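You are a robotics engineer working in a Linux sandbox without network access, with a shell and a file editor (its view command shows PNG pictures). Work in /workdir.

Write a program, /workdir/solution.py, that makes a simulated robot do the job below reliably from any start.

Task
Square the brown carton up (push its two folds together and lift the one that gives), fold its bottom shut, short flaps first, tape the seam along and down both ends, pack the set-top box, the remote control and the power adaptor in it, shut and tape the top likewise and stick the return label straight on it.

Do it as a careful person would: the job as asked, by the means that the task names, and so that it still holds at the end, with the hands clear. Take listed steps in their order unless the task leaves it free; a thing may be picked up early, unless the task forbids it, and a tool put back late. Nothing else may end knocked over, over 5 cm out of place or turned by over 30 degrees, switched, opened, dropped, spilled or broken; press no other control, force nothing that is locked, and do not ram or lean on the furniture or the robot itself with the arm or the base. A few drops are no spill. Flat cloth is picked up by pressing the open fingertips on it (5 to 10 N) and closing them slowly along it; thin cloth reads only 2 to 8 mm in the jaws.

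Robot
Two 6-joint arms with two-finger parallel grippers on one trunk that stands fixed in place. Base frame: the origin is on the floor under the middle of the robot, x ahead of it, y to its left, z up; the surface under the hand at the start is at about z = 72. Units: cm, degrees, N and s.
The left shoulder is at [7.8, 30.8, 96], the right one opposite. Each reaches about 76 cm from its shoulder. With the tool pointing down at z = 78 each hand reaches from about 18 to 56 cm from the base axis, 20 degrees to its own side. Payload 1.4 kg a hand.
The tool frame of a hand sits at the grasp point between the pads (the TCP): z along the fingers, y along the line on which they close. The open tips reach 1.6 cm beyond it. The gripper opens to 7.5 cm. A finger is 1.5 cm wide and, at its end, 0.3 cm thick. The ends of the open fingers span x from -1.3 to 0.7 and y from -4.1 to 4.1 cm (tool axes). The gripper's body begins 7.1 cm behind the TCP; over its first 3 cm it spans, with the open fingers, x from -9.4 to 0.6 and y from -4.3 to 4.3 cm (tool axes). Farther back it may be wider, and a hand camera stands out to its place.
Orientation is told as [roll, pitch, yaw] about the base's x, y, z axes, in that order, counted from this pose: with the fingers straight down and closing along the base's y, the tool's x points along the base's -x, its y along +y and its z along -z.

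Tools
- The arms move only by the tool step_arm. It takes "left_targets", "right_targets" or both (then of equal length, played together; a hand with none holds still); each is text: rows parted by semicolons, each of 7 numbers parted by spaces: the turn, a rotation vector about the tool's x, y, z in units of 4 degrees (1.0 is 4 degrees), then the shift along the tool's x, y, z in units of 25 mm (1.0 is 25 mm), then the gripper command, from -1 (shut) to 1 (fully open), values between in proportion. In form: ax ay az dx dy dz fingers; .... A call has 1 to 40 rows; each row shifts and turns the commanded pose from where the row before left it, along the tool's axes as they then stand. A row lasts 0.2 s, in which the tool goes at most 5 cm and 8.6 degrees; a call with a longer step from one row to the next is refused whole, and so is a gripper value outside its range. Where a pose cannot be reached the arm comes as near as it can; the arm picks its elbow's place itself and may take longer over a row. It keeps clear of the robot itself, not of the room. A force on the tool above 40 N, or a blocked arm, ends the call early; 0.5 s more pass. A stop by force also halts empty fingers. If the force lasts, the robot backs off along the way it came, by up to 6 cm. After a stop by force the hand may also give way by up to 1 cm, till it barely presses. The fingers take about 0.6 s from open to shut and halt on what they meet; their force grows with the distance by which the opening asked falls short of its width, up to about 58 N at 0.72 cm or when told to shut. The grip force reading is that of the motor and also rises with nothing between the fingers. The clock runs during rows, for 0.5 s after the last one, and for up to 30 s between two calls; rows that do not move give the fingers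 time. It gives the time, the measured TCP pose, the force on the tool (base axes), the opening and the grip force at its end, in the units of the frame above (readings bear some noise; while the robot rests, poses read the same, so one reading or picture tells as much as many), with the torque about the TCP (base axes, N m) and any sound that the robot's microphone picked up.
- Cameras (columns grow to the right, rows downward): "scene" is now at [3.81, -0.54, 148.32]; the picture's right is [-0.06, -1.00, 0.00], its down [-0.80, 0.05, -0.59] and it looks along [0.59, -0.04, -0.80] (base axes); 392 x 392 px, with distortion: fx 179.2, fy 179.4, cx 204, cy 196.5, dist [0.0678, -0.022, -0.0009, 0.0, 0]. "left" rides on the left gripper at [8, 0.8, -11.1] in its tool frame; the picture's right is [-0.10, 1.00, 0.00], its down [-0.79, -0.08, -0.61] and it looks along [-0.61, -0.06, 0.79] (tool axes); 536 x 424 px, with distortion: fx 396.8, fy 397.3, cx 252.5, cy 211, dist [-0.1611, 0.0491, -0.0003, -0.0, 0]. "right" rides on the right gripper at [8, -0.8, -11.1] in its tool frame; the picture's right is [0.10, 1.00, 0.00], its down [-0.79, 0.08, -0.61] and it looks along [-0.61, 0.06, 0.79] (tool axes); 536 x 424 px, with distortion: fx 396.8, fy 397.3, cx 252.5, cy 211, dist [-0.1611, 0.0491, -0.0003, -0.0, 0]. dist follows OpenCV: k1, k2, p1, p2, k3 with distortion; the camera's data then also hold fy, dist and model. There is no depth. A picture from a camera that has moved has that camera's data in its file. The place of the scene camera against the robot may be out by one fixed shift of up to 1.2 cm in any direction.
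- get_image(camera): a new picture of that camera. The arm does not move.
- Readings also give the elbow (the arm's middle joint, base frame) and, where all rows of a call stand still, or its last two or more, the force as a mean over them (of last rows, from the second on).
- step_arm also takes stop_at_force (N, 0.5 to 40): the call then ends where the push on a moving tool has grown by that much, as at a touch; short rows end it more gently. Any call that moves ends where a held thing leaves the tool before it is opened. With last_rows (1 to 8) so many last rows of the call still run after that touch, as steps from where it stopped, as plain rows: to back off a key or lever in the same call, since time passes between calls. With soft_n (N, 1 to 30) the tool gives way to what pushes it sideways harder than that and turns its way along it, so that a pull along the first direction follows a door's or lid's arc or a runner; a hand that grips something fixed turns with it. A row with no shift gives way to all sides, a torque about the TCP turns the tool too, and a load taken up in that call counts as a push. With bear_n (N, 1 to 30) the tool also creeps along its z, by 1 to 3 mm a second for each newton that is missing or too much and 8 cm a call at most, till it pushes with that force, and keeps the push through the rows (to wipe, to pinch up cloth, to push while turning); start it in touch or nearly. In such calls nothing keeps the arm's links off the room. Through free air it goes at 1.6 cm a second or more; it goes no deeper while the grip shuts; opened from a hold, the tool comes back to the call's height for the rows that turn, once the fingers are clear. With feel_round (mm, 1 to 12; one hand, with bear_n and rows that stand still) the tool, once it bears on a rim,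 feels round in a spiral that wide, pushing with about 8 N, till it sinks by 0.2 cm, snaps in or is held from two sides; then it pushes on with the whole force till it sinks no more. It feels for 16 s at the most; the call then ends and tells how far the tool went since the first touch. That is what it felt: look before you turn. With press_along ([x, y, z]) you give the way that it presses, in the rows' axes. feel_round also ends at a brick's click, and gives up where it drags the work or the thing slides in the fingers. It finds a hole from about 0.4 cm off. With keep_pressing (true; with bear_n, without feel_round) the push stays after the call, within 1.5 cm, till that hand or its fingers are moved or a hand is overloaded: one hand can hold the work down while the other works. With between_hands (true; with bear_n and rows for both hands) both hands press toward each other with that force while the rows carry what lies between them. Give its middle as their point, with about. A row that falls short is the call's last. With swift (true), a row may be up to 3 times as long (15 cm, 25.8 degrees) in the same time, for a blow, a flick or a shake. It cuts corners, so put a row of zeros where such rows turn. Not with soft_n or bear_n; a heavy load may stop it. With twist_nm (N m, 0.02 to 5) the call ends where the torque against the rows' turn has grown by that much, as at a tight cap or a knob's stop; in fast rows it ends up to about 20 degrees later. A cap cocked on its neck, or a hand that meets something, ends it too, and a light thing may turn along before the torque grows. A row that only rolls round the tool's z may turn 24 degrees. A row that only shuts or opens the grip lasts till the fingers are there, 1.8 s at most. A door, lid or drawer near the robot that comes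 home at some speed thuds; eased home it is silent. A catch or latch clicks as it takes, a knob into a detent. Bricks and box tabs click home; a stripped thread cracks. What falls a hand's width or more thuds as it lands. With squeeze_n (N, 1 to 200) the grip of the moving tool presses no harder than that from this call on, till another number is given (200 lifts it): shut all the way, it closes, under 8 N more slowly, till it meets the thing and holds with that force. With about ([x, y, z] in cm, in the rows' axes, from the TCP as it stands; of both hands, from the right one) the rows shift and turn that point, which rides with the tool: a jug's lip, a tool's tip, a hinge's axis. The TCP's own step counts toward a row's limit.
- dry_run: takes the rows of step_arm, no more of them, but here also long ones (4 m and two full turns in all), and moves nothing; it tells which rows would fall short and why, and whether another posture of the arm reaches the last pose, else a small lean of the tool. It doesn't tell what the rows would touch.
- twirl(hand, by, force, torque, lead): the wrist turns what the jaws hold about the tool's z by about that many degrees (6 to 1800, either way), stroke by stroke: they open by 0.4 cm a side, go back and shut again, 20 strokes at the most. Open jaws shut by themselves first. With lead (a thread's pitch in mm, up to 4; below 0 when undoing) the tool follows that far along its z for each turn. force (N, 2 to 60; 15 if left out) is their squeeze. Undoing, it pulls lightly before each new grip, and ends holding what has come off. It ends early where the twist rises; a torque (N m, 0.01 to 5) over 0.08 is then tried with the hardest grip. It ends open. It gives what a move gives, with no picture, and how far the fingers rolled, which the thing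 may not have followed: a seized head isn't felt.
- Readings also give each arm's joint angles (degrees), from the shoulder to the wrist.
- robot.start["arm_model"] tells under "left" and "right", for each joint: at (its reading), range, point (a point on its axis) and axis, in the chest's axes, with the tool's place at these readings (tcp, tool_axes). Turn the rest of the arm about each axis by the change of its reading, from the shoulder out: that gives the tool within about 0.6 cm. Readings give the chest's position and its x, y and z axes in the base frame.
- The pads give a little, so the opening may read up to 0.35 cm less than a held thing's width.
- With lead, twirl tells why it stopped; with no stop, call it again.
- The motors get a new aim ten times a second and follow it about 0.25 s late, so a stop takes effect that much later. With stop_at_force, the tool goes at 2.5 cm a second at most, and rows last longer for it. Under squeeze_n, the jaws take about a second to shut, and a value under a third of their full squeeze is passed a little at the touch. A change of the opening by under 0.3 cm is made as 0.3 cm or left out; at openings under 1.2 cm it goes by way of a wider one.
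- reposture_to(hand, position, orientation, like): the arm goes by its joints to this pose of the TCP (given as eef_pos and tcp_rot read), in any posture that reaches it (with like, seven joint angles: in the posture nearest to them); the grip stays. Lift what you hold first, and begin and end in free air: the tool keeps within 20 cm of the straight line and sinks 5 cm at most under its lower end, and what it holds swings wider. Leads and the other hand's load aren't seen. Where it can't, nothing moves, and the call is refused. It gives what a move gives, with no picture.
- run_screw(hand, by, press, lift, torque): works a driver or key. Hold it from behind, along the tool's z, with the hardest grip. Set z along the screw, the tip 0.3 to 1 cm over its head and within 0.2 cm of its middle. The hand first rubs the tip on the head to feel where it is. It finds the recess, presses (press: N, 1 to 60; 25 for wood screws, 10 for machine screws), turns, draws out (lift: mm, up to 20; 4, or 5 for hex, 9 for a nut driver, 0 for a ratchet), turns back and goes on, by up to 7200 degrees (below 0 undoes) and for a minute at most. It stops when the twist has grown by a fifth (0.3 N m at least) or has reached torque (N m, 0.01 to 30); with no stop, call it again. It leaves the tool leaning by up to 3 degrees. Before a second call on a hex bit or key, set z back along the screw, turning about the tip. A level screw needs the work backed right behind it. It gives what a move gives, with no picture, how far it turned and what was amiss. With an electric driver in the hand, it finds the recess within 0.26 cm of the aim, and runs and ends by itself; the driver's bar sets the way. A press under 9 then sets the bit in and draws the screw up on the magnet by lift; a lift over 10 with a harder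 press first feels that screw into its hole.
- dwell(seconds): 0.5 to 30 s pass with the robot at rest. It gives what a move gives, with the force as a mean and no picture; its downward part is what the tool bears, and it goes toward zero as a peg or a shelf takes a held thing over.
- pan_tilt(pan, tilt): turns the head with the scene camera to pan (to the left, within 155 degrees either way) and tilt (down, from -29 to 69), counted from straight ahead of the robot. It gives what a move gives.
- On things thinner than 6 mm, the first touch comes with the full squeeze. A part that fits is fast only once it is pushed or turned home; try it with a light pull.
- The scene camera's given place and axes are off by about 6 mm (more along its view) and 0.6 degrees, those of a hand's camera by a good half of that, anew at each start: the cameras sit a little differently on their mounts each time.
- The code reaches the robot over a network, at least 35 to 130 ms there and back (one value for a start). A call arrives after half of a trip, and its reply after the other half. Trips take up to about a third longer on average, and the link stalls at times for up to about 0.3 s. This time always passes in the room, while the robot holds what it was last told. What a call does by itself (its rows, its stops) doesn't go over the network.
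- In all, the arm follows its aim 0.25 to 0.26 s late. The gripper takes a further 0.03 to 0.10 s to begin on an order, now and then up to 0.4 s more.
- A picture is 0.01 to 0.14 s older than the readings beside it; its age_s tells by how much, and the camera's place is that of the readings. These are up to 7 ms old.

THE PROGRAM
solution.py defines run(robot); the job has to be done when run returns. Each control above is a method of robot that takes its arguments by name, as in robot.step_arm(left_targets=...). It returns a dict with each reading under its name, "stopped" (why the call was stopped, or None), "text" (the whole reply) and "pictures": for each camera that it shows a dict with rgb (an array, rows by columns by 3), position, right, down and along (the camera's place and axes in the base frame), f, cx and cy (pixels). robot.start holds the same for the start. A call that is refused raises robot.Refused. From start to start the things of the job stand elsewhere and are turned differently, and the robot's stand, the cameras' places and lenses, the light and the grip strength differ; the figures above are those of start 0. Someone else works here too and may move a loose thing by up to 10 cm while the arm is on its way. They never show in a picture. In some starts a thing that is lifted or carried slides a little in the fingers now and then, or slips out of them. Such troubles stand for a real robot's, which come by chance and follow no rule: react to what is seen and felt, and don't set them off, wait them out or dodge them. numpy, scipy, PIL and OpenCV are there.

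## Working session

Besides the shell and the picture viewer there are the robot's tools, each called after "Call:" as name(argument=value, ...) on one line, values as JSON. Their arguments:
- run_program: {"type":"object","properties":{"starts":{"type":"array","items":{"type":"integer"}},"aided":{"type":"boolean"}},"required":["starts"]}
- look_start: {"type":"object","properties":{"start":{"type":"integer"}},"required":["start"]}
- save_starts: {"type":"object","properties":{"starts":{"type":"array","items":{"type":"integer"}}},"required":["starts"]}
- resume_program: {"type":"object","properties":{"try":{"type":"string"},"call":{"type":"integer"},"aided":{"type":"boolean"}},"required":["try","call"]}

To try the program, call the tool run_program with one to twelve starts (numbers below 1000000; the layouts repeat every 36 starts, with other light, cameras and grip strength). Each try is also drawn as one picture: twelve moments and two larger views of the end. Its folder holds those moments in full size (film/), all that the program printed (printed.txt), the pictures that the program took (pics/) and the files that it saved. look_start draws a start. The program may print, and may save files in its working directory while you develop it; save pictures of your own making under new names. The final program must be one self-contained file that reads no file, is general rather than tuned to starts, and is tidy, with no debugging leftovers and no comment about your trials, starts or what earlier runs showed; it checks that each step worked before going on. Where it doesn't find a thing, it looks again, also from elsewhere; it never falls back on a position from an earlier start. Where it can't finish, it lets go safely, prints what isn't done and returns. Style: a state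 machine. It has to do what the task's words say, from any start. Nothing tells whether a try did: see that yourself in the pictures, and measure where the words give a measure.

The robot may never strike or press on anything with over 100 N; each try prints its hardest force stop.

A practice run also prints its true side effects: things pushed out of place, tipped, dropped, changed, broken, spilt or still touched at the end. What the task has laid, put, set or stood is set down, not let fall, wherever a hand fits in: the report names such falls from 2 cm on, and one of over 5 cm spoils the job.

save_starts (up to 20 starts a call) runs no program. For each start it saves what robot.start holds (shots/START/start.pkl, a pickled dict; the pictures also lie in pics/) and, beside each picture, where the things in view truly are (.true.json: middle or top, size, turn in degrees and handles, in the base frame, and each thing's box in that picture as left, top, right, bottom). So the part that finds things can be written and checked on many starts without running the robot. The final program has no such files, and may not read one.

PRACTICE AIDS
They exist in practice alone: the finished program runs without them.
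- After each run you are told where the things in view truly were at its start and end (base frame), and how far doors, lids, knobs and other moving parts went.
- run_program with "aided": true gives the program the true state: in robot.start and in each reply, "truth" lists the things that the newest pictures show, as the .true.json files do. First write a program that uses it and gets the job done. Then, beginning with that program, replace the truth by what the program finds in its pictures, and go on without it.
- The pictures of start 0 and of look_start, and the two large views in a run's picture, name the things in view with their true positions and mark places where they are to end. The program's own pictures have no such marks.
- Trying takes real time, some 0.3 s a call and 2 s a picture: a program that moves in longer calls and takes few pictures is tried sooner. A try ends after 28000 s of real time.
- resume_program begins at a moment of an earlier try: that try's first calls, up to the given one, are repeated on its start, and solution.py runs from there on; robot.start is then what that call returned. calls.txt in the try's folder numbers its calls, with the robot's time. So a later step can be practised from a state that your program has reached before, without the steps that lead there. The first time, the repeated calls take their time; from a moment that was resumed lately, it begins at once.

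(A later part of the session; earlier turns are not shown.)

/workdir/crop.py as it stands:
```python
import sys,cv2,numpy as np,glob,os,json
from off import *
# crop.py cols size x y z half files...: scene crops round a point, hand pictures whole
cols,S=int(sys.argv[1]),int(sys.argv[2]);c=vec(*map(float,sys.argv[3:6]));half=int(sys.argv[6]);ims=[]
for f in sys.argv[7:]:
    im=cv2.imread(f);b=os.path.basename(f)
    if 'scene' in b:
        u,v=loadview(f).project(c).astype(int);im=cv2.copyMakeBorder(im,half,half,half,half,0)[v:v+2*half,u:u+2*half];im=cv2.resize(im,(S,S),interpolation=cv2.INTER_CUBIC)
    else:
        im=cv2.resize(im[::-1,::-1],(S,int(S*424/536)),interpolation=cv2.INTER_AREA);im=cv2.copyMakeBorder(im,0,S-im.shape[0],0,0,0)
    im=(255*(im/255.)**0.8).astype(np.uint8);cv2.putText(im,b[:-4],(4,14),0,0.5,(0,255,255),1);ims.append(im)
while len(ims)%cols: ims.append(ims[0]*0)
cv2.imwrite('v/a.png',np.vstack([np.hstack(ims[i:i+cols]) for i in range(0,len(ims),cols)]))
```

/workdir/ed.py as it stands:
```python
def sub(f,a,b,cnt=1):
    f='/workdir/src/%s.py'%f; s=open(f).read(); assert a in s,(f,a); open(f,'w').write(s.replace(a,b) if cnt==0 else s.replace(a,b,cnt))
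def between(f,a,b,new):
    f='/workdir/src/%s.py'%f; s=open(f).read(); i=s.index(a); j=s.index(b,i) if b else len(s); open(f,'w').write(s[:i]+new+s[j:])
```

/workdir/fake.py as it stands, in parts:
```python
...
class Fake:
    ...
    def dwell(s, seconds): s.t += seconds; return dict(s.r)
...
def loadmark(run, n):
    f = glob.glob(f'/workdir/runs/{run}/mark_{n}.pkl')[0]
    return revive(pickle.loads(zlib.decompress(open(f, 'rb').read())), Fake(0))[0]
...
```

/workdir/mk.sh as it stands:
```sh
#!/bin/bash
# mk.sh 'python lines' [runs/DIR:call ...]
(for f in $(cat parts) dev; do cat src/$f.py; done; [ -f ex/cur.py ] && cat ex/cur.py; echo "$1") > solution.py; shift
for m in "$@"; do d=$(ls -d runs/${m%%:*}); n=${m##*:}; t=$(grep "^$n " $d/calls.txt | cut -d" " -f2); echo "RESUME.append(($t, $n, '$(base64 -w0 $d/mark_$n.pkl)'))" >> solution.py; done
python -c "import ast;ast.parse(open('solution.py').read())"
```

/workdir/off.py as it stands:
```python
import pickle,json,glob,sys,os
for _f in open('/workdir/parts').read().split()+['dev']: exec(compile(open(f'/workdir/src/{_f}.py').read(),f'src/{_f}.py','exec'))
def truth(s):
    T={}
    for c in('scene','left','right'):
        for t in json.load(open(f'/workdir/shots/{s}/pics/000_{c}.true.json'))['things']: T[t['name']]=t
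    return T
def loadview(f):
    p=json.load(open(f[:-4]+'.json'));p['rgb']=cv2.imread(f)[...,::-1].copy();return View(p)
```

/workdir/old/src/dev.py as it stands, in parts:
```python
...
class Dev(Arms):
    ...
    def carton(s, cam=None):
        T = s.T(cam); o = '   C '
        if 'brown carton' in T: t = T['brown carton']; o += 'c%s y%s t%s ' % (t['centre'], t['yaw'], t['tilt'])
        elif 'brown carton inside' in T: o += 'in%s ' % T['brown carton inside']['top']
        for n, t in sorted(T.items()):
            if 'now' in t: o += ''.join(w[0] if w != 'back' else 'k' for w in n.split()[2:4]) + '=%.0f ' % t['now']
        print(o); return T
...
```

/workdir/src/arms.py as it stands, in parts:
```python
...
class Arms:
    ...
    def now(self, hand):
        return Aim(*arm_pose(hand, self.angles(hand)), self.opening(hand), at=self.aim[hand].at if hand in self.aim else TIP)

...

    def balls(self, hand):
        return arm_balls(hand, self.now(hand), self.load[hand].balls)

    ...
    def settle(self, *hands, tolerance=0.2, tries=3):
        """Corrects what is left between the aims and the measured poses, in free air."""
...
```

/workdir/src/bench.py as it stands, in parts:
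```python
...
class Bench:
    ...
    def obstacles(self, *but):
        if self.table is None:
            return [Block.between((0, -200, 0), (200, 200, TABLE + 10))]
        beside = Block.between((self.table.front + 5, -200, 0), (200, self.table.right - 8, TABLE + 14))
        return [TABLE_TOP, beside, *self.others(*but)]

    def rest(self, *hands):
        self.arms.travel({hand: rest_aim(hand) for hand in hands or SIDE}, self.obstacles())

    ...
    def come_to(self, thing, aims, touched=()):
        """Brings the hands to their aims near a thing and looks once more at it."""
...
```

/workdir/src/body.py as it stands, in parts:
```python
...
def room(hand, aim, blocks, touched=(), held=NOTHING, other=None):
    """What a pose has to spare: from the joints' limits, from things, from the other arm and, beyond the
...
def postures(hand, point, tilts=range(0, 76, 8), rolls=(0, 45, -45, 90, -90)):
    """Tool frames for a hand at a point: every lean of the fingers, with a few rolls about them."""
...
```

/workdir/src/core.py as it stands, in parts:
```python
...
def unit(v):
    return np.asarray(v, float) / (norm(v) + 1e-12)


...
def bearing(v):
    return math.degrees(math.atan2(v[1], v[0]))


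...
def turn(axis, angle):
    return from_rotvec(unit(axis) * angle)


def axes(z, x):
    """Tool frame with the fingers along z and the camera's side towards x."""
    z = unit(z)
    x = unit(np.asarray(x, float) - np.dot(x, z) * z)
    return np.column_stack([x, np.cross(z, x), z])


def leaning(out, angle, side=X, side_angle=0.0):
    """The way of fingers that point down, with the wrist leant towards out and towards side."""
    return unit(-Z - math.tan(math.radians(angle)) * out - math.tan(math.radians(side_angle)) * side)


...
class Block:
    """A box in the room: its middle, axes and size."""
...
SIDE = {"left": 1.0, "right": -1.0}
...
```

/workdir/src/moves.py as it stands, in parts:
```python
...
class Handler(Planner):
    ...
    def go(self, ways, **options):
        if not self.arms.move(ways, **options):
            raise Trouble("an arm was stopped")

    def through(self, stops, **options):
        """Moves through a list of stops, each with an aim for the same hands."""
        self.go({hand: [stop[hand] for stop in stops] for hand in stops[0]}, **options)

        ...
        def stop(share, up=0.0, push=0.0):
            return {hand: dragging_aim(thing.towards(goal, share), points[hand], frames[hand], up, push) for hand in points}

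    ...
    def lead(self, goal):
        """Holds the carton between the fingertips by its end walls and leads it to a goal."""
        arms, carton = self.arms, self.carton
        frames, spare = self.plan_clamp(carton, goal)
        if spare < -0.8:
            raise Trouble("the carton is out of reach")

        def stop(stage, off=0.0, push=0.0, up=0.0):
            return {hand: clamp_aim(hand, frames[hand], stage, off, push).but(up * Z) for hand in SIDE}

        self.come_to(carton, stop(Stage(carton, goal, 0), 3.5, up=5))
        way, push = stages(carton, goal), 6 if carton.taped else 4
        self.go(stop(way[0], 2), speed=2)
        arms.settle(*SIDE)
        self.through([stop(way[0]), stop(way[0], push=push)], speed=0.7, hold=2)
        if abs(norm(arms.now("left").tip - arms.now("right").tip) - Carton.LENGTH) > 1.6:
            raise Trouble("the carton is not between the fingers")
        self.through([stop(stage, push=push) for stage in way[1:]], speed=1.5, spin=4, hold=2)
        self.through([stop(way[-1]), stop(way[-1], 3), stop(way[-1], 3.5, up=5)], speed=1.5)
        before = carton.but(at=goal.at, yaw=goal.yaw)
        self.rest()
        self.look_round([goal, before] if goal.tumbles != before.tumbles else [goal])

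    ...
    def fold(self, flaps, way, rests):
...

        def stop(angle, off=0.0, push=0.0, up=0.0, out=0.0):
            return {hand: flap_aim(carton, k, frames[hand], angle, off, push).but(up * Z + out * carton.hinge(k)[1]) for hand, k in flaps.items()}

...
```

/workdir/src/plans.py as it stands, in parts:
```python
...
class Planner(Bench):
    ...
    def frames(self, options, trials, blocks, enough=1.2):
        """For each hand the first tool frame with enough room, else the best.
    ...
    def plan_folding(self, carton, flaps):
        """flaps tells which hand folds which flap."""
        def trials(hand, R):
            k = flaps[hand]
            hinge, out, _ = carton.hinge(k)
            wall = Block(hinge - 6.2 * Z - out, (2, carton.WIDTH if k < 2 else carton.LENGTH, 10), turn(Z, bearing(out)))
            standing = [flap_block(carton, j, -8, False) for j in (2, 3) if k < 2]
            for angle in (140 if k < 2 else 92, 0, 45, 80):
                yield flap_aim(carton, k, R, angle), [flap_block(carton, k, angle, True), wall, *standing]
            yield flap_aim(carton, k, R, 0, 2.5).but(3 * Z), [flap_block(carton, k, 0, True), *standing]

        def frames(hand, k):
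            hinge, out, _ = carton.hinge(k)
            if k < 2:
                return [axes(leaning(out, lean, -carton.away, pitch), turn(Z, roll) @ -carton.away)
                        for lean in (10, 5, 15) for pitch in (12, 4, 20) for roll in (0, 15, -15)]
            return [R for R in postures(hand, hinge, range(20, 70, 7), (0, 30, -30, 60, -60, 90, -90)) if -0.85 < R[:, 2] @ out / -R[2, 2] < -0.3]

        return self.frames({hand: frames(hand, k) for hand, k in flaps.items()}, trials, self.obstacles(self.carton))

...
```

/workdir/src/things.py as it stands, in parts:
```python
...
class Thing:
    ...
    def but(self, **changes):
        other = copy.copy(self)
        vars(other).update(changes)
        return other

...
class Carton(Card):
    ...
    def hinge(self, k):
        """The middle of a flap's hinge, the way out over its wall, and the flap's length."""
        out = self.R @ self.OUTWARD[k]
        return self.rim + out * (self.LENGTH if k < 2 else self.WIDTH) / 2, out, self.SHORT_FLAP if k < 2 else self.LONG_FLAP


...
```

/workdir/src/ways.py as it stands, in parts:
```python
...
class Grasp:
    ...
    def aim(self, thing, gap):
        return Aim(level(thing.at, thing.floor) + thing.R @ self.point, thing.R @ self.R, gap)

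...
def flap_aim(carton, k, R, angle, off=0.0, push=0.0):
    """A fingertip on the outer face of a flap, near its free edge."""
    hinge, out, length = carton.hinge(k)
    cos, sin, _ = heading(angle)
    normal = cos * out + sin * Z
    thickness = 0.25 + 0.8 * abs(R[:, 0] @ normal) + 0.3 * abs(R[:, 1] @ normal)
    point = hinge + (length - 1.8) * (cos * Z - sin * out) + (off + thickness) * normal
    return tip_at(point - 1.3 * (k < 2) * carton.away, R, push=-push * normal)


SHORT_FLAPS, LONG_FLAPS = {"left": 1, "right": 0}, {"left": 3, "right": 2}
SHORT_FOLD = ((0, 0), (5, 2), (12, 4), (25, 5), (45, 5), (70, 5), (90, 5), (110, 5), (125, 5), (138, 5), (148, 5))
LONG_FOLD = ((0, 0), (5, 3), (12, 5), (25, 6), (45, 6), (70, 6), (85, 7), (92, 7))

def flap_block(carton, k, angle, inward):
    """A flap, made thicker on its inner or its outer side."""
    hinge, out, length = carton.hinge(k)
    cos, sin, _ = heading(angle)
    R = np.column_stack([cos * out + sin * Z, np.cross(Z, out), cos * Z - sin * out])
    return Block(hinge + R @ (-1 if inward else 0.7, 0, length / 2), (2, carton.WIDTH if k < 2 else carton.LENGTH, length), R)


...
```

```bash
cd /workdir; ./mk.sh "STOP_AT=[('fold_short',2),'fold_long']; TRACE=SLOW=('fold_short',)" 051_start14:94; python - <<'E'
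from fake import *
j=loadmark('051_start14',94); c=j.carton
fr,sp=j.plan_folding(c,SHORT_FLAPS); print(sp)
for h,k in SHORT_FLAPS.items():
    out=c.hinge(k)[1]; B=np.column_stack([out,c.away,Z]); print(h,B.T@fr[h])
E
```

```text
0.7578568443083142
left [[-0.3   0.95 -0.08]
 [-0.9  -0.25  0.34]
 [-0.3  -0.18 -0.94]]
right [[ 0.25 -0.97 -0.08]
 [-0.9  -0.26  0.34]
 [-0.35 -0.01 -0.94]]
```

Call:
resume_program(try="051_start14", call=94, aided=true)

```text
start 14: the program ran to its end; ended at 217 s after 51 calls; force stops 0; side effects: none; picture: runs/055_start14/film.png
truly, at the start (base frame, cm): brown carton middle [41.0, -13.4, 72.2], turned -88.0 degrees; set-top box middle [30.5, 11.8, 73.4], turned 117.0 degrees; brown carton inside top [36.8, -13.5, 79.8], turned -88.0 degrees; remote control middle [44.9, 20.1, 73.0], turned 17.0 degrees; power adaptor middle [47.5, 6.9, 73.5], turned 150.0 degrees; return label middle [62.3, 10.9, 79.5], turned -73.0 degrees; brown carton front bottom flap middle [32.3, -13.7, 72.2], turned to 0.0 degrees (shut 90.0, open 0.0); brown carton left bottom flap middle [32.6, -10.2, 72.8], turned to 0.0 degrees (shut 90.0, open 0.0); brown carton left wall middle [40.8, -9.9, 72.8], turned to 2.0 degrees (shut 90.0, open 0.0); brown carton back bottom flap middle [32.9, -28.7, 73.1], turned to 0.0 degrees (shut 90.0, open 0.0); brown carton back wall middle [41.6, -28.4, 73.1], turned to 178.0 degrees (shut 90.0, open 0.0); brown carton front top flap middle [49.6, -13.0, 72.2], turned to 0.0 degrees (shut 90.0, open 0.0); brown carton left top flap middle [49.1, -9.5, 72.8], turned to 0.0 degrees (shut 90.0, open 0.0); brown carton back top flap middle [50.2, -28.0, 73.1], turned to 0.0 degrees (shut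 90.0, open 0.0); blue tape gun middle [51.7, -46.1, 74.9], turned -2.0 degrees; label feeder middle [65.4, 11.8, 75.7], turned -73.0 degrees
truly, at the end (base frame, cm): brown carton middle [37.1, -15.5, 84.4], turned -85.0 degrees; set-top box middle [30.5, 11.8, 73.4], turned 117.0 degrees; brown carton inside top [44.7, -14.8, 88.6], turned -85.0 degrees; remote control middle [44.9, 20.1, 73.0], turned 17.0 degrees; power adaptor middle [47.5, 6.9, 73.5], turned 150.0 degrees; return label middle [62.3, 10.9, 79.5], turned -73.0 degrees; blue tape gun middle [33.5, -51.8, 74.9], turned 29.0 degrees; brown carton right bottom flap middle [45.5, -24.2, 92.4], turned to 21.6 degrees (shut 90.0, open 0.0); brown carton right wall middle [45.7, -25.6, 84.4], turned to 92.4 degrees (shut 90.0, open 0.0); brown carton front bottom flap middle [37.0, -15.5, 93.0], turned to -1.4 degrees (shut 90.0, open 0.0); brown carton right top flap middle [45.7, -25.6, 76.2], turned to -0.0 degrees (shut 90.0, open 0.0); brown carton front top flap middle [37.2, -15.5, 75.8], turned to 1.5 degrees (shut 90.0, open 0.0)
truly, parts that move: brown carton front bottom flap turns from 90 (shut) to 0 (open) degrees: 0 at the start, -5.8 to 0.7 on the way, -1.4 at the end; brown carton left bottom flap turns from 90 (shut) to 0 (open) degrees: 0 at the start, 0 to 63.6 on the way, 35.9 at the end; brown carton left wall turns from 90 (shut) to 0 (open) degrees: 2 at the start, 2 to 99 on the way, 92.4 at the end; brown carton back bottom flap turns from 90 (shut) to 0 (open) degrees: 0 at the start, -10.8 to 0 on the way, -1.5 at the end; brown carton back wall turns from 90 (shut) to 0 (open) degrees: 178 at the start, 81 to 178 on the way, 87.6 at the end; brown carton front top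 flap turns from 90 (shut) to 0 (open) degrees: 0 at the start, -5.7 to 2.1 on the way, 1.5 at the end; brown carton left top flap turns from 90 (shut) to 0 (open) degrees: 0 at the start, 0 to 1.2 on the way, 1 at the end; brown carton back top flap turns from 90 (shut) to 0 (open) degrees: 0 at the start, 0 to 10.5 on the way, 8.2 at the end
4.0 d[-0.2 -0.2 -0.3] P[-1 4 -2] F[4 -5 3] r1
    c[44.6 -15.5 84.4] v[-0.0 0.0 -1.0] 99/93 f17,17,-0,-0
112 l z93.7 d[0.2 0.7 0.2] P[0 -4 -4] F[-7 11 2] r1 | r z93.5 d[-0.2 -0.7 0.1] P[-0 4 -4] F[4 -5 5] r1
    c[44.7 -15.5 84.4] v[-0.0 0.0 -1.0] 99/93 f32,30,-2,-3
114 l z92.2 d[-0.1 2.2 0.5] P[0 -2 -5] F[4 2 9] r3 | r z92.3 d[0.3 -1.6 0.7] P[-0 2 -5] F[-3 -6 8] r4
    c[44.8 -15.4 84.4] v[-0.0 0.0 -1.0] 99/93 f42,42,-5,-5
116 l z91.5 d[0.0 2.5 1.7] P[0 -0 -5] F[5 -1 13] r3 | r z91.2 d[1.1 -2.6 1.5] P[-0 0 -5] F[-0 -5 12] r6
    c[45.0 -15.5 84.4] v[-0.0 0.0 -1.0] 99/93 f51,45,-6,-8
118 l z91.2 d[0.2 2.3 3.2] P[-0 2 -5] F[-7 8 11] r3 | r z90.0 d[2.0 -3.6 1.9] P[0 -2 -5] F[-0 -5 11] r10
    c[45.2 -15.4 84.4] v[-0.0 0.0 -1.0] 98/93 f55,44,-5,-8
120 l z90.9 d[0.6 1.9 4.2] P[-0 3 -4] F[-0 -0 16] r3 | r z88.9 d[2.5 -4.2 2.1] P[0 -3 -4] F[6 -4 14] r10
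    c[45.4 -15.4 84.4] v[-0.0 0.0 -1.0] 98/93 f58,28,-2,-9
122 l z90.8 d[0.9 1.3 5.1] P[-1 4 -3] F[-1 -1 17] r4 | r z88.9 d[2.7 -3.7 3.0] P[1 -4 -3] F[2 -0 18] r11
    c[45.6 -15.4 84.4] v[-0.0 0.0 -1.0] 98/93 f59,28,-2,-10
124 l z90.6 d[1.5 0.8 5.6] P[-1 4 -3] F[-1 -1 17] r5 | r z88.9 d[3.3 -3.1 3.7] P[1 -4 -3] F[2 0 20] r12
    c[46.1 -15.4 84.3] v[-0.0 0.0 -1.0] 98/93 f60,28,-2,-10
127 l z90.6 d[1.3 0.5 5.3] P[-0 0 -0] F[-8 11 12] r5 | r z89.0 d[3.4 -3.0 3.6] P[0 -0 -0] F[-1 -5 10] r11
    c[46.2 -15.4 84.3] v[-0.0 0.0 -1.0] 98/93 f62,28,-2,-11
129 l z90.7 d[0.9 1.1 4.7] P[-0 0 -0] F[-8 11 10] r3 | r z89.1 d[3.2 -3.6 3.0] P[0 -0 -0] F[2 -8 6] r11
    c[45.9 -15.4 84.3] v[-0.0 0.0 -1.0] 98/93 f62,28,-2,-11
131 l z90.7 d[0.3 1.8 3.7] P[-0 0 -0] F[-4 7 10] r2 | r z89.2 d[2.8 -4.0 2.1] P[0 -0 -0] F[-0 -10 0] r11
    c[45.3 -15.2 84.4] v[-0.0 0.0 -1.0] 96/93 f64,27,-2,-8
133 l z90.8 d[-0.0 2.5 2.4] P[-0 0 -0] F[-7 11 6] r3 | r z89.5 d[1.8 -4.1 1.1] P[0 -0 -0] F[-1 -8 -1] r10
    c[44.8 -15.0 84.4] v[-0.0 0.0 -1.0] 96/93 f64,26,-2,-8
135 l z90.9 d[-0.2 2.7 0.7] P[0 -0 -0] F[-6 9 2] r4 | r z90.5 d[1.0 -3.5 0.4] P[-0 0 -0] F[1 -6 -2] r8
    c[44.5 -14.9 84.4] v[-0.0 0.0 -1.0] 95/93 f64,30,-2,-6
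137 l z91.7 d[-1.2 3.4 -3.4] P[0 -0 -0] F[5 -2 2] r7 | r z94.9 d[0.1 -1.2 -0.2] P[-0 0 -0] F[-1 -1 -3] r2
    c[44.1 -14.4 84.4] v[-0.0 0.0 -1.0] 93/93 f51,25,-1,-2
139 l z97.4 d[0.1 0.0 -0.1] P[0 -0 -0] F[5 -6 3] r1 | r z97.4 d[-0.1 -0.1 -0.1] P[-0 0 -0] F[-8 2 -3] r0
    c[44.0 -14.6 84.4] v[-0.0 0.0 -1.0] 92/93 f36,22,-1,-2
fold_short: a flap has stayed open
94 fold_short: T1 @44,-14,94 e[0.4 0.5 0.0 -0.9] w92/93 f-,22,-1,-
```

```bash
cd /workdir; python - <<'E'
from ed import *
between('plans','''                return [axes(leaning(out, lean, -carton.away, pitch), turn''','''            return [R for R in postures(hand, hinge''','''                return [axes(leaning(out, lean, -carton.away, pitch), -carton.away) for lean in (10, 5, 15) for pitch in (12, 4, 20, 28)]
''')
E
python - <<'E'
from fake import *
j=loadmark('051_start14',94); c=j.carton
for h,k in SHORT_FLAPS.items():
    hinge,out,_=c.hinge(k)
    wall = Block(hinge - 6.2 * Z - out, (2, c.WIDTH, 10), turn(Z, bearing(out))); standing = [flap_block(c, i, -8, False) for i in (2, 3)]
    for lean in (5,10,15):
      for pitch in (4,12,20,28):
        R=axes(leaning(out, lean, -c.away, pitch), -c.away)
        print(h,lean,pitch,[[round(room(h,flap_aim(c,k,R,a),j.obstacles(c),t),1) for t in ([],[flap_block(c,k,a,True)],[wall],standing)] for a in (0,140)])
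E
```

```text
left 5 4 [[-5.3, -5.3, -5.3, -5.3], [-4.8, -4.8, -4.8, -4.8]]
left 5 12 [[0.3, 0.3, 0.3, 0.3], [0.9, 0.9, 0.9, 0.1]]
left 5 20 [[2.5, 0.6, 2.5, 2.5], [2.5, 2.2, 1.1, 1.0]]
left 5 28 [[2.5, -0.2, 2.5, 2.5], [2.5, 1.8, 0.7, 0.8]]
left 10 4 [[-4.6, -4.6, -4.6, -4.6], [0.2, 0.2, 0.2, -0.1]]
left 10 12 [[2.1, 1.5, 2.1, 2.1], [2.5, 1.8, 1.2, 0.1]]
left 10 20 [[2.5, 0.8, 2.5, 2.5], [2.5, 1.6, 0.7, 0.9]]
left 10 28 [[2.5, 0.1, 2.5, 2.5], [2.5, 1.2, 0.1, 0.8]]
left 15 4 [[1.2, 1.2, 1.2, 1.2], [2.1, 1.2, 1.0, -0.2]]
left 15 12 [[2.5, 1.9, 2.5, 2.5], [2.5, 1.1, 0.8, 0.1]]
left 15 20 [[2.5, 1.2, 2.5, 2.5], [2.5, 1.0, 0.3, 0.9]]
left 15 28 [[2.5, 0.7, 2.5, 2.5], [2.5, 0.6, -0.3, 0.9]]
right 5 4 [[1.8, 1.8, 1.8, 1.8], [2.5, 2.5, 1.9, -0.5]]
right 5 12 [[2.5, 1.3, 2.5, 2.5], [2.5, 2.5, 1.5, 0.1]]
right 5 20 [[2.5, 0.6, 2.5, 2.5], [2.5, 2.2, 1.1, 1.0]]
right 5 28 [[2.5, -0.2, 2.5, 2.5], [2.5, 1.8, 0.7, 0.8]]
right 10 4 [[1.7, 1.7, 1.7, 1.7], [2.5, 1.9, 1.5, -0.1]]
right 10 12 [[2.5, 1.5, 2.5, 2.5], [2.5, 1.8, 1.2, 0.1]]
right 10 20 [[2.5, 0.8, 2.5, 2.5], [2.5, 1.6, 0.7, 0.9]]
right 10 28 [[2.5, 0.1, 2.5, 2.5], [2.5, 1.2, 0.1, 0.8]]
right 15 4 [[1.6, 1.6, 1.6, 1.6], [2.5, 1.2, 1.0, -0.2]]
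right 15 12 [[2.5, 1.9, 2.5, 2.5], [2.5, 1.1, 0.8, 0.1]]
right 15 20 [[2.5, 1.2, 2.5, 2.5], [2.5, 1.0, 0.3, 0.9]]
right 15 28 [[2.5, 0.7, 2.5, 2.5], [2.5, 0.6, -0.3, 0.9]]
```

```bash
cd /workdir; python - <<'E'
from ed import *
sub('plans','for lean in (10, 5, 15) for pitch in (12, 4, 20, 28)]','for pitch in (19, 15, 24, 29) for lean in (9, 5, 14)]')
sub('plans','''for hand, k in flaps.items()}, trials, self.obstacles(self.carton))''','''for hand, k in flaps.items()}, trials, self.obstacles(self.carton), 0.7 if flaps is SHORT_FLAPS else 1.2)''')
E
./mk.sh "STOP_AT=[('tumble',2),('fold_short',2),('fold_long',2),('tape',2),('tumble',1)]; TRACE=('tape',)" 051_start14:94
```

```text
(no output)
```

Call:
resume_program(try="051_start14", call=94, aided=true)

```text
start 14: the program ran to its end; ended at 272 s after 46 calls; force stops 0; side effects: none; picture: runs/056_start14/film.png
truly, at the start (base frame, cm): brown carton middle [41.0, -13.4, 72.2], turned -88.0 degrees; set-top box middle [30.5, 11.8, 73.4], turned 117.0 degrees; brown carton inside top [36.8, -13.5, 79.8], turned -88.0 degrees; remote control middle [44.9, 20.1, 73.0], turned 17.0 degrees; power adaptor middle [47.5, 6.9, 73.5], turned 150.0 degrees; return label middle [62.3, 10.9, 79.5], turned -73.0 degrees; brown carton front bottom flap middle [32.3, -13.7, 72.2], turned to 0.0 degrees (shut 90.0, open 0.0); brown carton left bottom flap middle [32.6, -10.2, 72.8], turned to 0.0 degrees (shut 90.0, open 0.0); brown carton left wall middle [40.8, -9.9, 72.8], turned to 2.0 degrees (shut 90.0, open 0.0); brown carton back bottom flap middle [32.9, -28.7, 73.1], turned to 0.0 degrees (shut 90.0, open 0.0); brown carton back wall middle [41.6, -28.4, 73.1], turned to 178.0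 degrees (shut 90.0, open 0.0); brown carton front top flap middle [49.6, -13.0, 72.2], turned to 0.0 degrees (shut 90.0, open 0.0); brown carton left top flap middle [49.1, -9.5, 72.8], turned to 0.0 degrees (shut 90.0, open 0.0); brown carton back top flap middle [50.2, -28.0, 73.1], turned to 0.0 degrees (shut 90.0, open 0.0); blue tape gun middle [51.7, -46.1, 74.9], turned -2.0 degrees; label feeder middle [65.4, 11.8, 75.7], turned -73.0 degrees
truly, at the end (base frame, cm): brown carton middle [38.9, -21.0, 84.4], turned -48.0 degrees; set-top box middle [30.5, 11.8, 73.4], turned 117.0 degrees; remote control middle [44.9, 20.1, 73.0], turned 17.0 degrees; power adaptor middle [47.5, 6.9, 73.5], turned 150.0 degrees; return label middle [62.3, 10.9, 79.5], turned -73.0 degrees; blue tape gun middle [33.5, -51.8, 74.9], turned 29.0 degrees; brown carton front bottom flap middle [41.1, -19.0, 91.5], turned to 52.9 degrees (shut 90.0, open 0.0); brown carton front top flap middle [38.9, -21.0, 75.8], turned to 1.4 degrees (shut 90.0, open 0.0); brown carton right bottom flap middle [49.8, -21.5, 89.0], turned to 86.8 degrees (shut 90.0, open 0.0); brown carton right top flap middle [52.3, -24.5, 76.2], turned to -0.0 degrees (shut 90.0, open 0.0); brown carton left bottom flap middle [39.7, -10.8, 88.9], turned to 88.8 degrees (shut 90.0, open 0.0)
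truly, parts that move: brown carton front bottom flap turns from 90 (shut) to 0 (open) degrees: 0 at the start, 0 to 90.3 on the way, 52.9 at the end; brown carton left bottom flap turns from 90 (shut) to 0 (open) degrees: 0 at the start, 0 to 144.1 on the way, 88.8 at the end; brown carton left wall turns from 90 (shut) to 0 (open) degrees: 2 at the start, 2 to 89.6 on the way, 87.5 at the end; brown carton back bottom flap turns from 90 (shut) to 0 (open) degrees: 0 at the start, 0 to 13.9 on the way, 1.5 at the end; brown carton back wall turns from 90 (shut) to 0 (open) degrees: 178 at the start, 90.4 to 178 on the way, 92.5 at the end; brown carton front top flap turns from 90 (shut) to 0 (open) degrees: 0 at the start, 0 to 8.9 on the way, 1.4 at the end; brown carton left top flap turns from 90 (shut) to 0 (open) degrees: 0 at the start, 0 to 1.2 on the way, 1.1 at the end; brown carton back top flap turns from 90 (shut) to 0 (open) degrees: 0 at the start, -1.4 to 0.1 on the way, -1.1 at the end
94 fold_short: T1 @45,-15,94 e[0.2 0.6 0.0 0.4] w89/90 f-,86,1,-
fold_long: a flap has stayed open
109 fold_long: T1 @44,-16,133 e[-0.5 0.5 0.0 0.7] w88/85 f89,87,53,-
```

```bash
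cd /workdir; ls runs/053*/pics | grep png | tr '\n' ' '; rm -f v/a.png; python crop.py 3 500 45 -15 92 50 $(ls runs/053*/pics/*scene.png | sed -n '6,11p')
```

```text
134_scene.png 135_scene.png 139_scene.png 140_left.png 141_right.png 149_scene.png 152_scene.png 153_left.png 154_right.png 160_scene.png 162_scene.png 164_scene.png 166_scene.png 168_scene.png 170_scene.png 172_scene.png 174_scene.png 178_scene.png 180_scene.png 182_scene.png 184_scene.png 186_scene.png 
```

View /workdir/v/a.png

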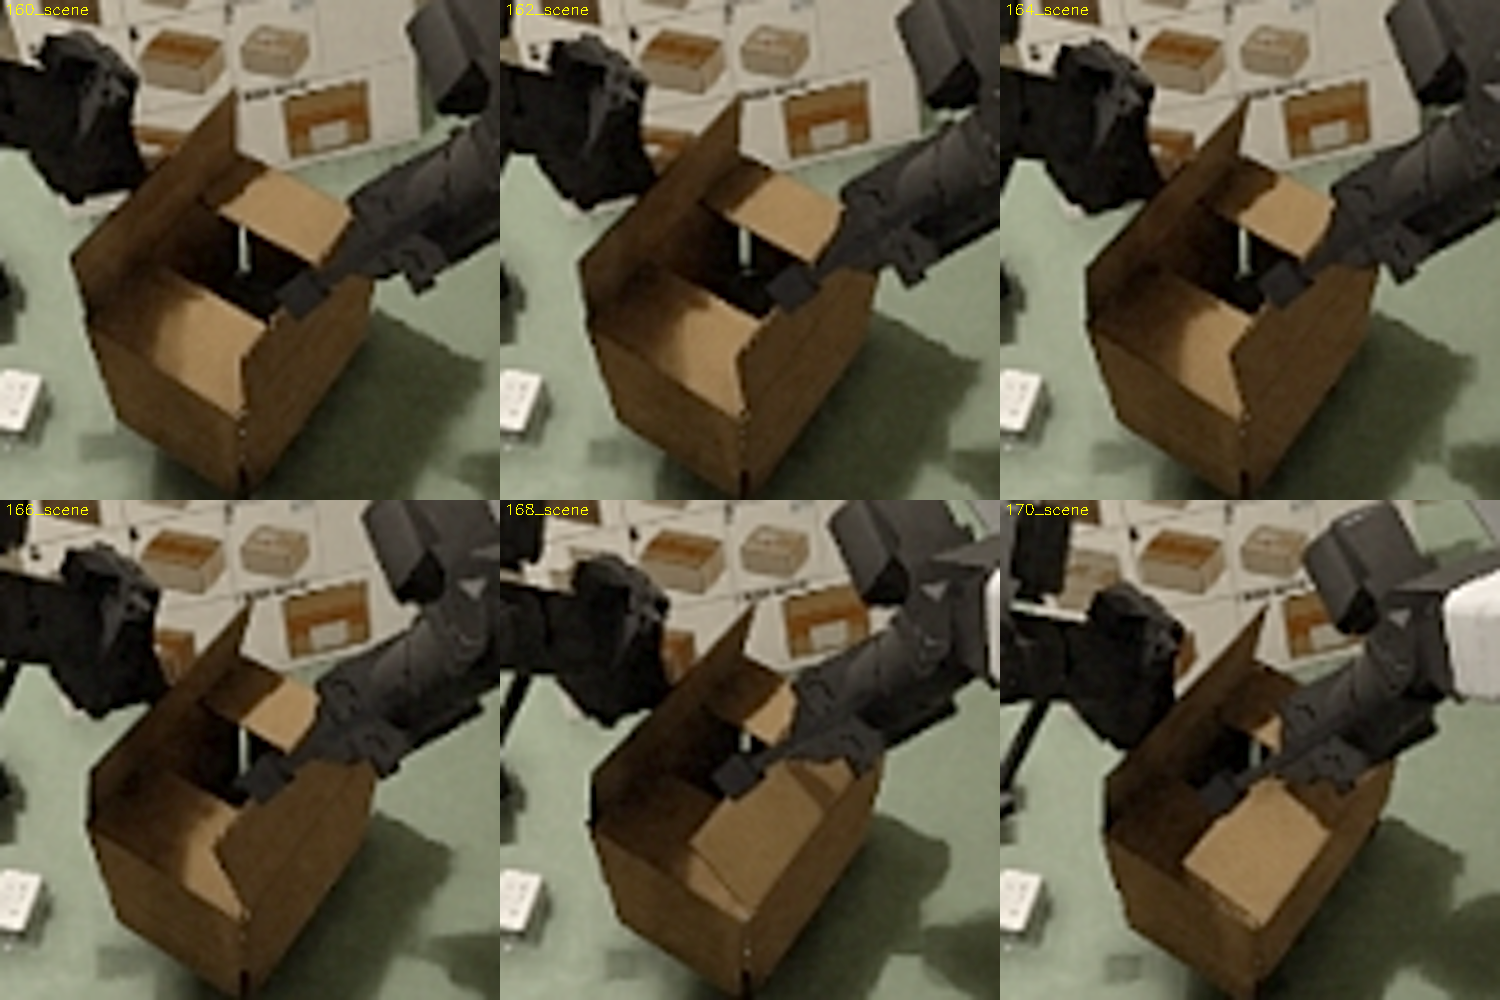

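```bash
cd /workdir; python - <<'E'
from ed import *
between('ways','SHORT_FOLD =','def flap_block','''SHORT_FOLD = ((6, 3), (14, 5), (24, 6), (36, 6), (50, 6), (70, 6), (90, 6), (110, 6), (128, 6), (140, 6), (148, 6))
LONG_FOLD = ((6, 4), (14, 7), (24, 8), (36, 8), (50, 8), (65, 8), (80, 8), (90, 9))


''')
sub('ways','''    point = hinge + (length - 1.8) * (cos * Z - sin * out) + (off + thickness) * normal''','''    reach = length - np.interp(angle, (15, 40, 90, 120), (1.7, 1.2, 1.7, 1.4))
    point = hinge + reach * (cos * Z - sin * out) + (off + thickness) * normal''')
between('moves','        def stop(angle, off=0.0, push=0.0, up=0.0, out','        self.rest()\n        guesses','''        def stop(angle, off=0.0, push=0.0, up=0.0):
            return {hand: flap_aim(carton, k, frames[hand], angle, off, push and push + extra[hand]).but(up * Z) for hand, k in flaps.items()}

        extra = dict.fromkeys(SIDE, 0.0)
        self.come_to(carton, stop(0, 2.5, up=3))
        self.go(stop(0, 1.8), speed=2)
        self.arms.settle(*SIDE)
        self.go(stop(0), speed=1)
        for angle, push in way:
            self.go(stop(angle, push=push), speed=1)
            extra = {hand: float(np.clip(extra[hand] + 2.5 * self.arms.lag(hand), 0, 5)) for hand in SIDE}
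        self.arms.dwell(20)
        self.through([stop(angle - 4) for angle, _ in way[:5:-1]] + [stop(75, up=4), stop(0, 2.5, up=3)], speed=1.5)
''')
sub('arms','''    def balls(self, hand):''','''    def lag(self, hand):
        """How far a pushing hand has stayed short of its aim."""
        return float((self.aim[hand].point - self.now(hand).point) @ unit(self.aim[hand].push))

    def balls(self, hand):''')
E
./mk.sh "STOP_AT=[('tumble',2),('fold_short',2),('fold_long',2),('tape',2),('tumble',1)]; TRACE=('tape','fold_long')" 051_start14:94
```

```text
(no output)
```

Call:
resume_program(try="051_start14", call=94, aided=true)

```text
start 14: the program ran to its end; ended at 214 s after 29 calls; force stops 0; side effects: none; picture: runs/057_start14/film.png
truly, at the start (base frame, cm): brown carton middle [41.0, -13.4, 72.2], turned -88.0 degrees; set-top box middle [30.5, 11.8, 73.4], turned 117.0 degrees; brown carton inside top [36.8, -13.5, 79.8], turned -88.0 degrees; remote control middle [44.9, 20.1, 73.0], turned 17.0 degrees; power adaptor middle [47.5, 6.9, 73.5], turned 150.0 degrees; return label middle [62.3, 10.9, 79.5], turned -73.0 degrees; brown carton front bottom flap middle [32.3, -13.7, 72.2], turned to 0.0 degrees (shut 90.0, open 0.0); brown carton left bottom flap middle [32.6, -10.2, 72.8], turned to 0.0 degrees (shut 90.0, open 0.0); brown carton left wall middle [40.8, -9.9, 72.8], turned to 2.0 degrees (shut 90.0, open 0.0); brown carton back bottom flap middle [32.9, -28.7, 73.1], turned to 0.0 degrees (shut 90.0, open 0.0); brown carton back wall middle [41.6, -28.4, 73.1], turned to 178.0 degrees (shut 90.0, open 0.0); brown carton front top flap middle [49.6, -13.0, 72.2], turned to 0.0 degrees (shut 90.0, open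 0.0); brown carton left top flap middle [49.1, -9.5, 72.8], turned to 0.0 degrees (shut 90.0, open 0.0); brown carton back top flap middle [50.2, -28.0, 73.1], turned to 0.0 degrees (shut 90.0, open 0.0); blue tape gun middle [51.7, -46.1, 74.9], turned -2.0 degrees; label feeder middle [65.4, 11.8, 75.7], turned -73.0 degrees
truly, at the end (base frame, cm): brown carton middle [37.5, -14.3, 84.4], turned -88.0 degrees; set-top box middle [30.5, 11.8, 73.4], turned 117.0 degrees; brown carton inside top [45.1, -14.1, 88.6], turned -88.0 degrees; remote control middle [44.9, 20.1, 73.0], turned 17.0 degrees; power adaptor middle [47.5, 6.9, 73.5], turned 150.0 degrees; return label middle [62.3, 10.9, 79.5], turned -73.0 degrees; blue tape gun middle [33.5, -51.8, 74.9], turned 29.0 degrees; brown carton right wall middle [45.6, -25.6, 84.4], turned to 87.5 degrees (shut 90.0, open 0.0); brown carton right bottom flap middle [45.6, -21.7, 88.7], turned to 92.0 degrees (shut 90.0, open 0.0); brown carton right top flap middle [45.5, -25.6, 76.2], turned to -0.0 degrees (shut 90.0, open 0.0); brown carton front bottom flap middle [37.6, -14.3, 93.0], turned to 1.4 degrees (shut 90.0, open 0.0); brown carton front top flap middle [37.5, -14.3, 75.8], turned to 0.2 degrees (shut 90.0, open 0.0)
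truly, parts that move: brown carton front bottom flap turns from 90 (shut) to 0 (open) degrees: 0 at the start, 0 to 1.4 on the way, 1.4 at the end; brown carton left bottom flap turns from 90 (shut) to 0 (open) degrees: 0 at the start, 0 to 141.9 on the way, 86 at the end; brown carton left wall turns from 90 (shut) to 0 (open) degrees: 2 at the start, 2 to 89.6 on the way, 87.5 at the end; brown carton back bottom flap turns from 90 (shut) to 0 (open) degrees: 0 at the start, 0 to 0 on the way, -0 at the end; brown carton back wall turns from 90 (shut) to 0 (open) degrees: 178 at the start, 90.4 to 178 on the way, 92.5 at the end; brown carton front top flap turns from 90 (shut) to 0 (open) degrees: 0 at the start, 0 to 1.4 on the way, 0.2 at the end; brown carton left top flap turns from 90 (shut) to 0 (open) degrees: 0 at the start, 0 to 1.2 on the way, 1.1 at the end; brown carton back top flap turns from 90 (shut) to 0 (open) degrees: 0 at the start, 0 to 0 on the way, -0 at the end
fold_short: a flap has stayed open
94 fold_short: T1 @45,-14,92 e[0.2 0.7 0.0 0.3] w88/89 f-,92,1,-
```

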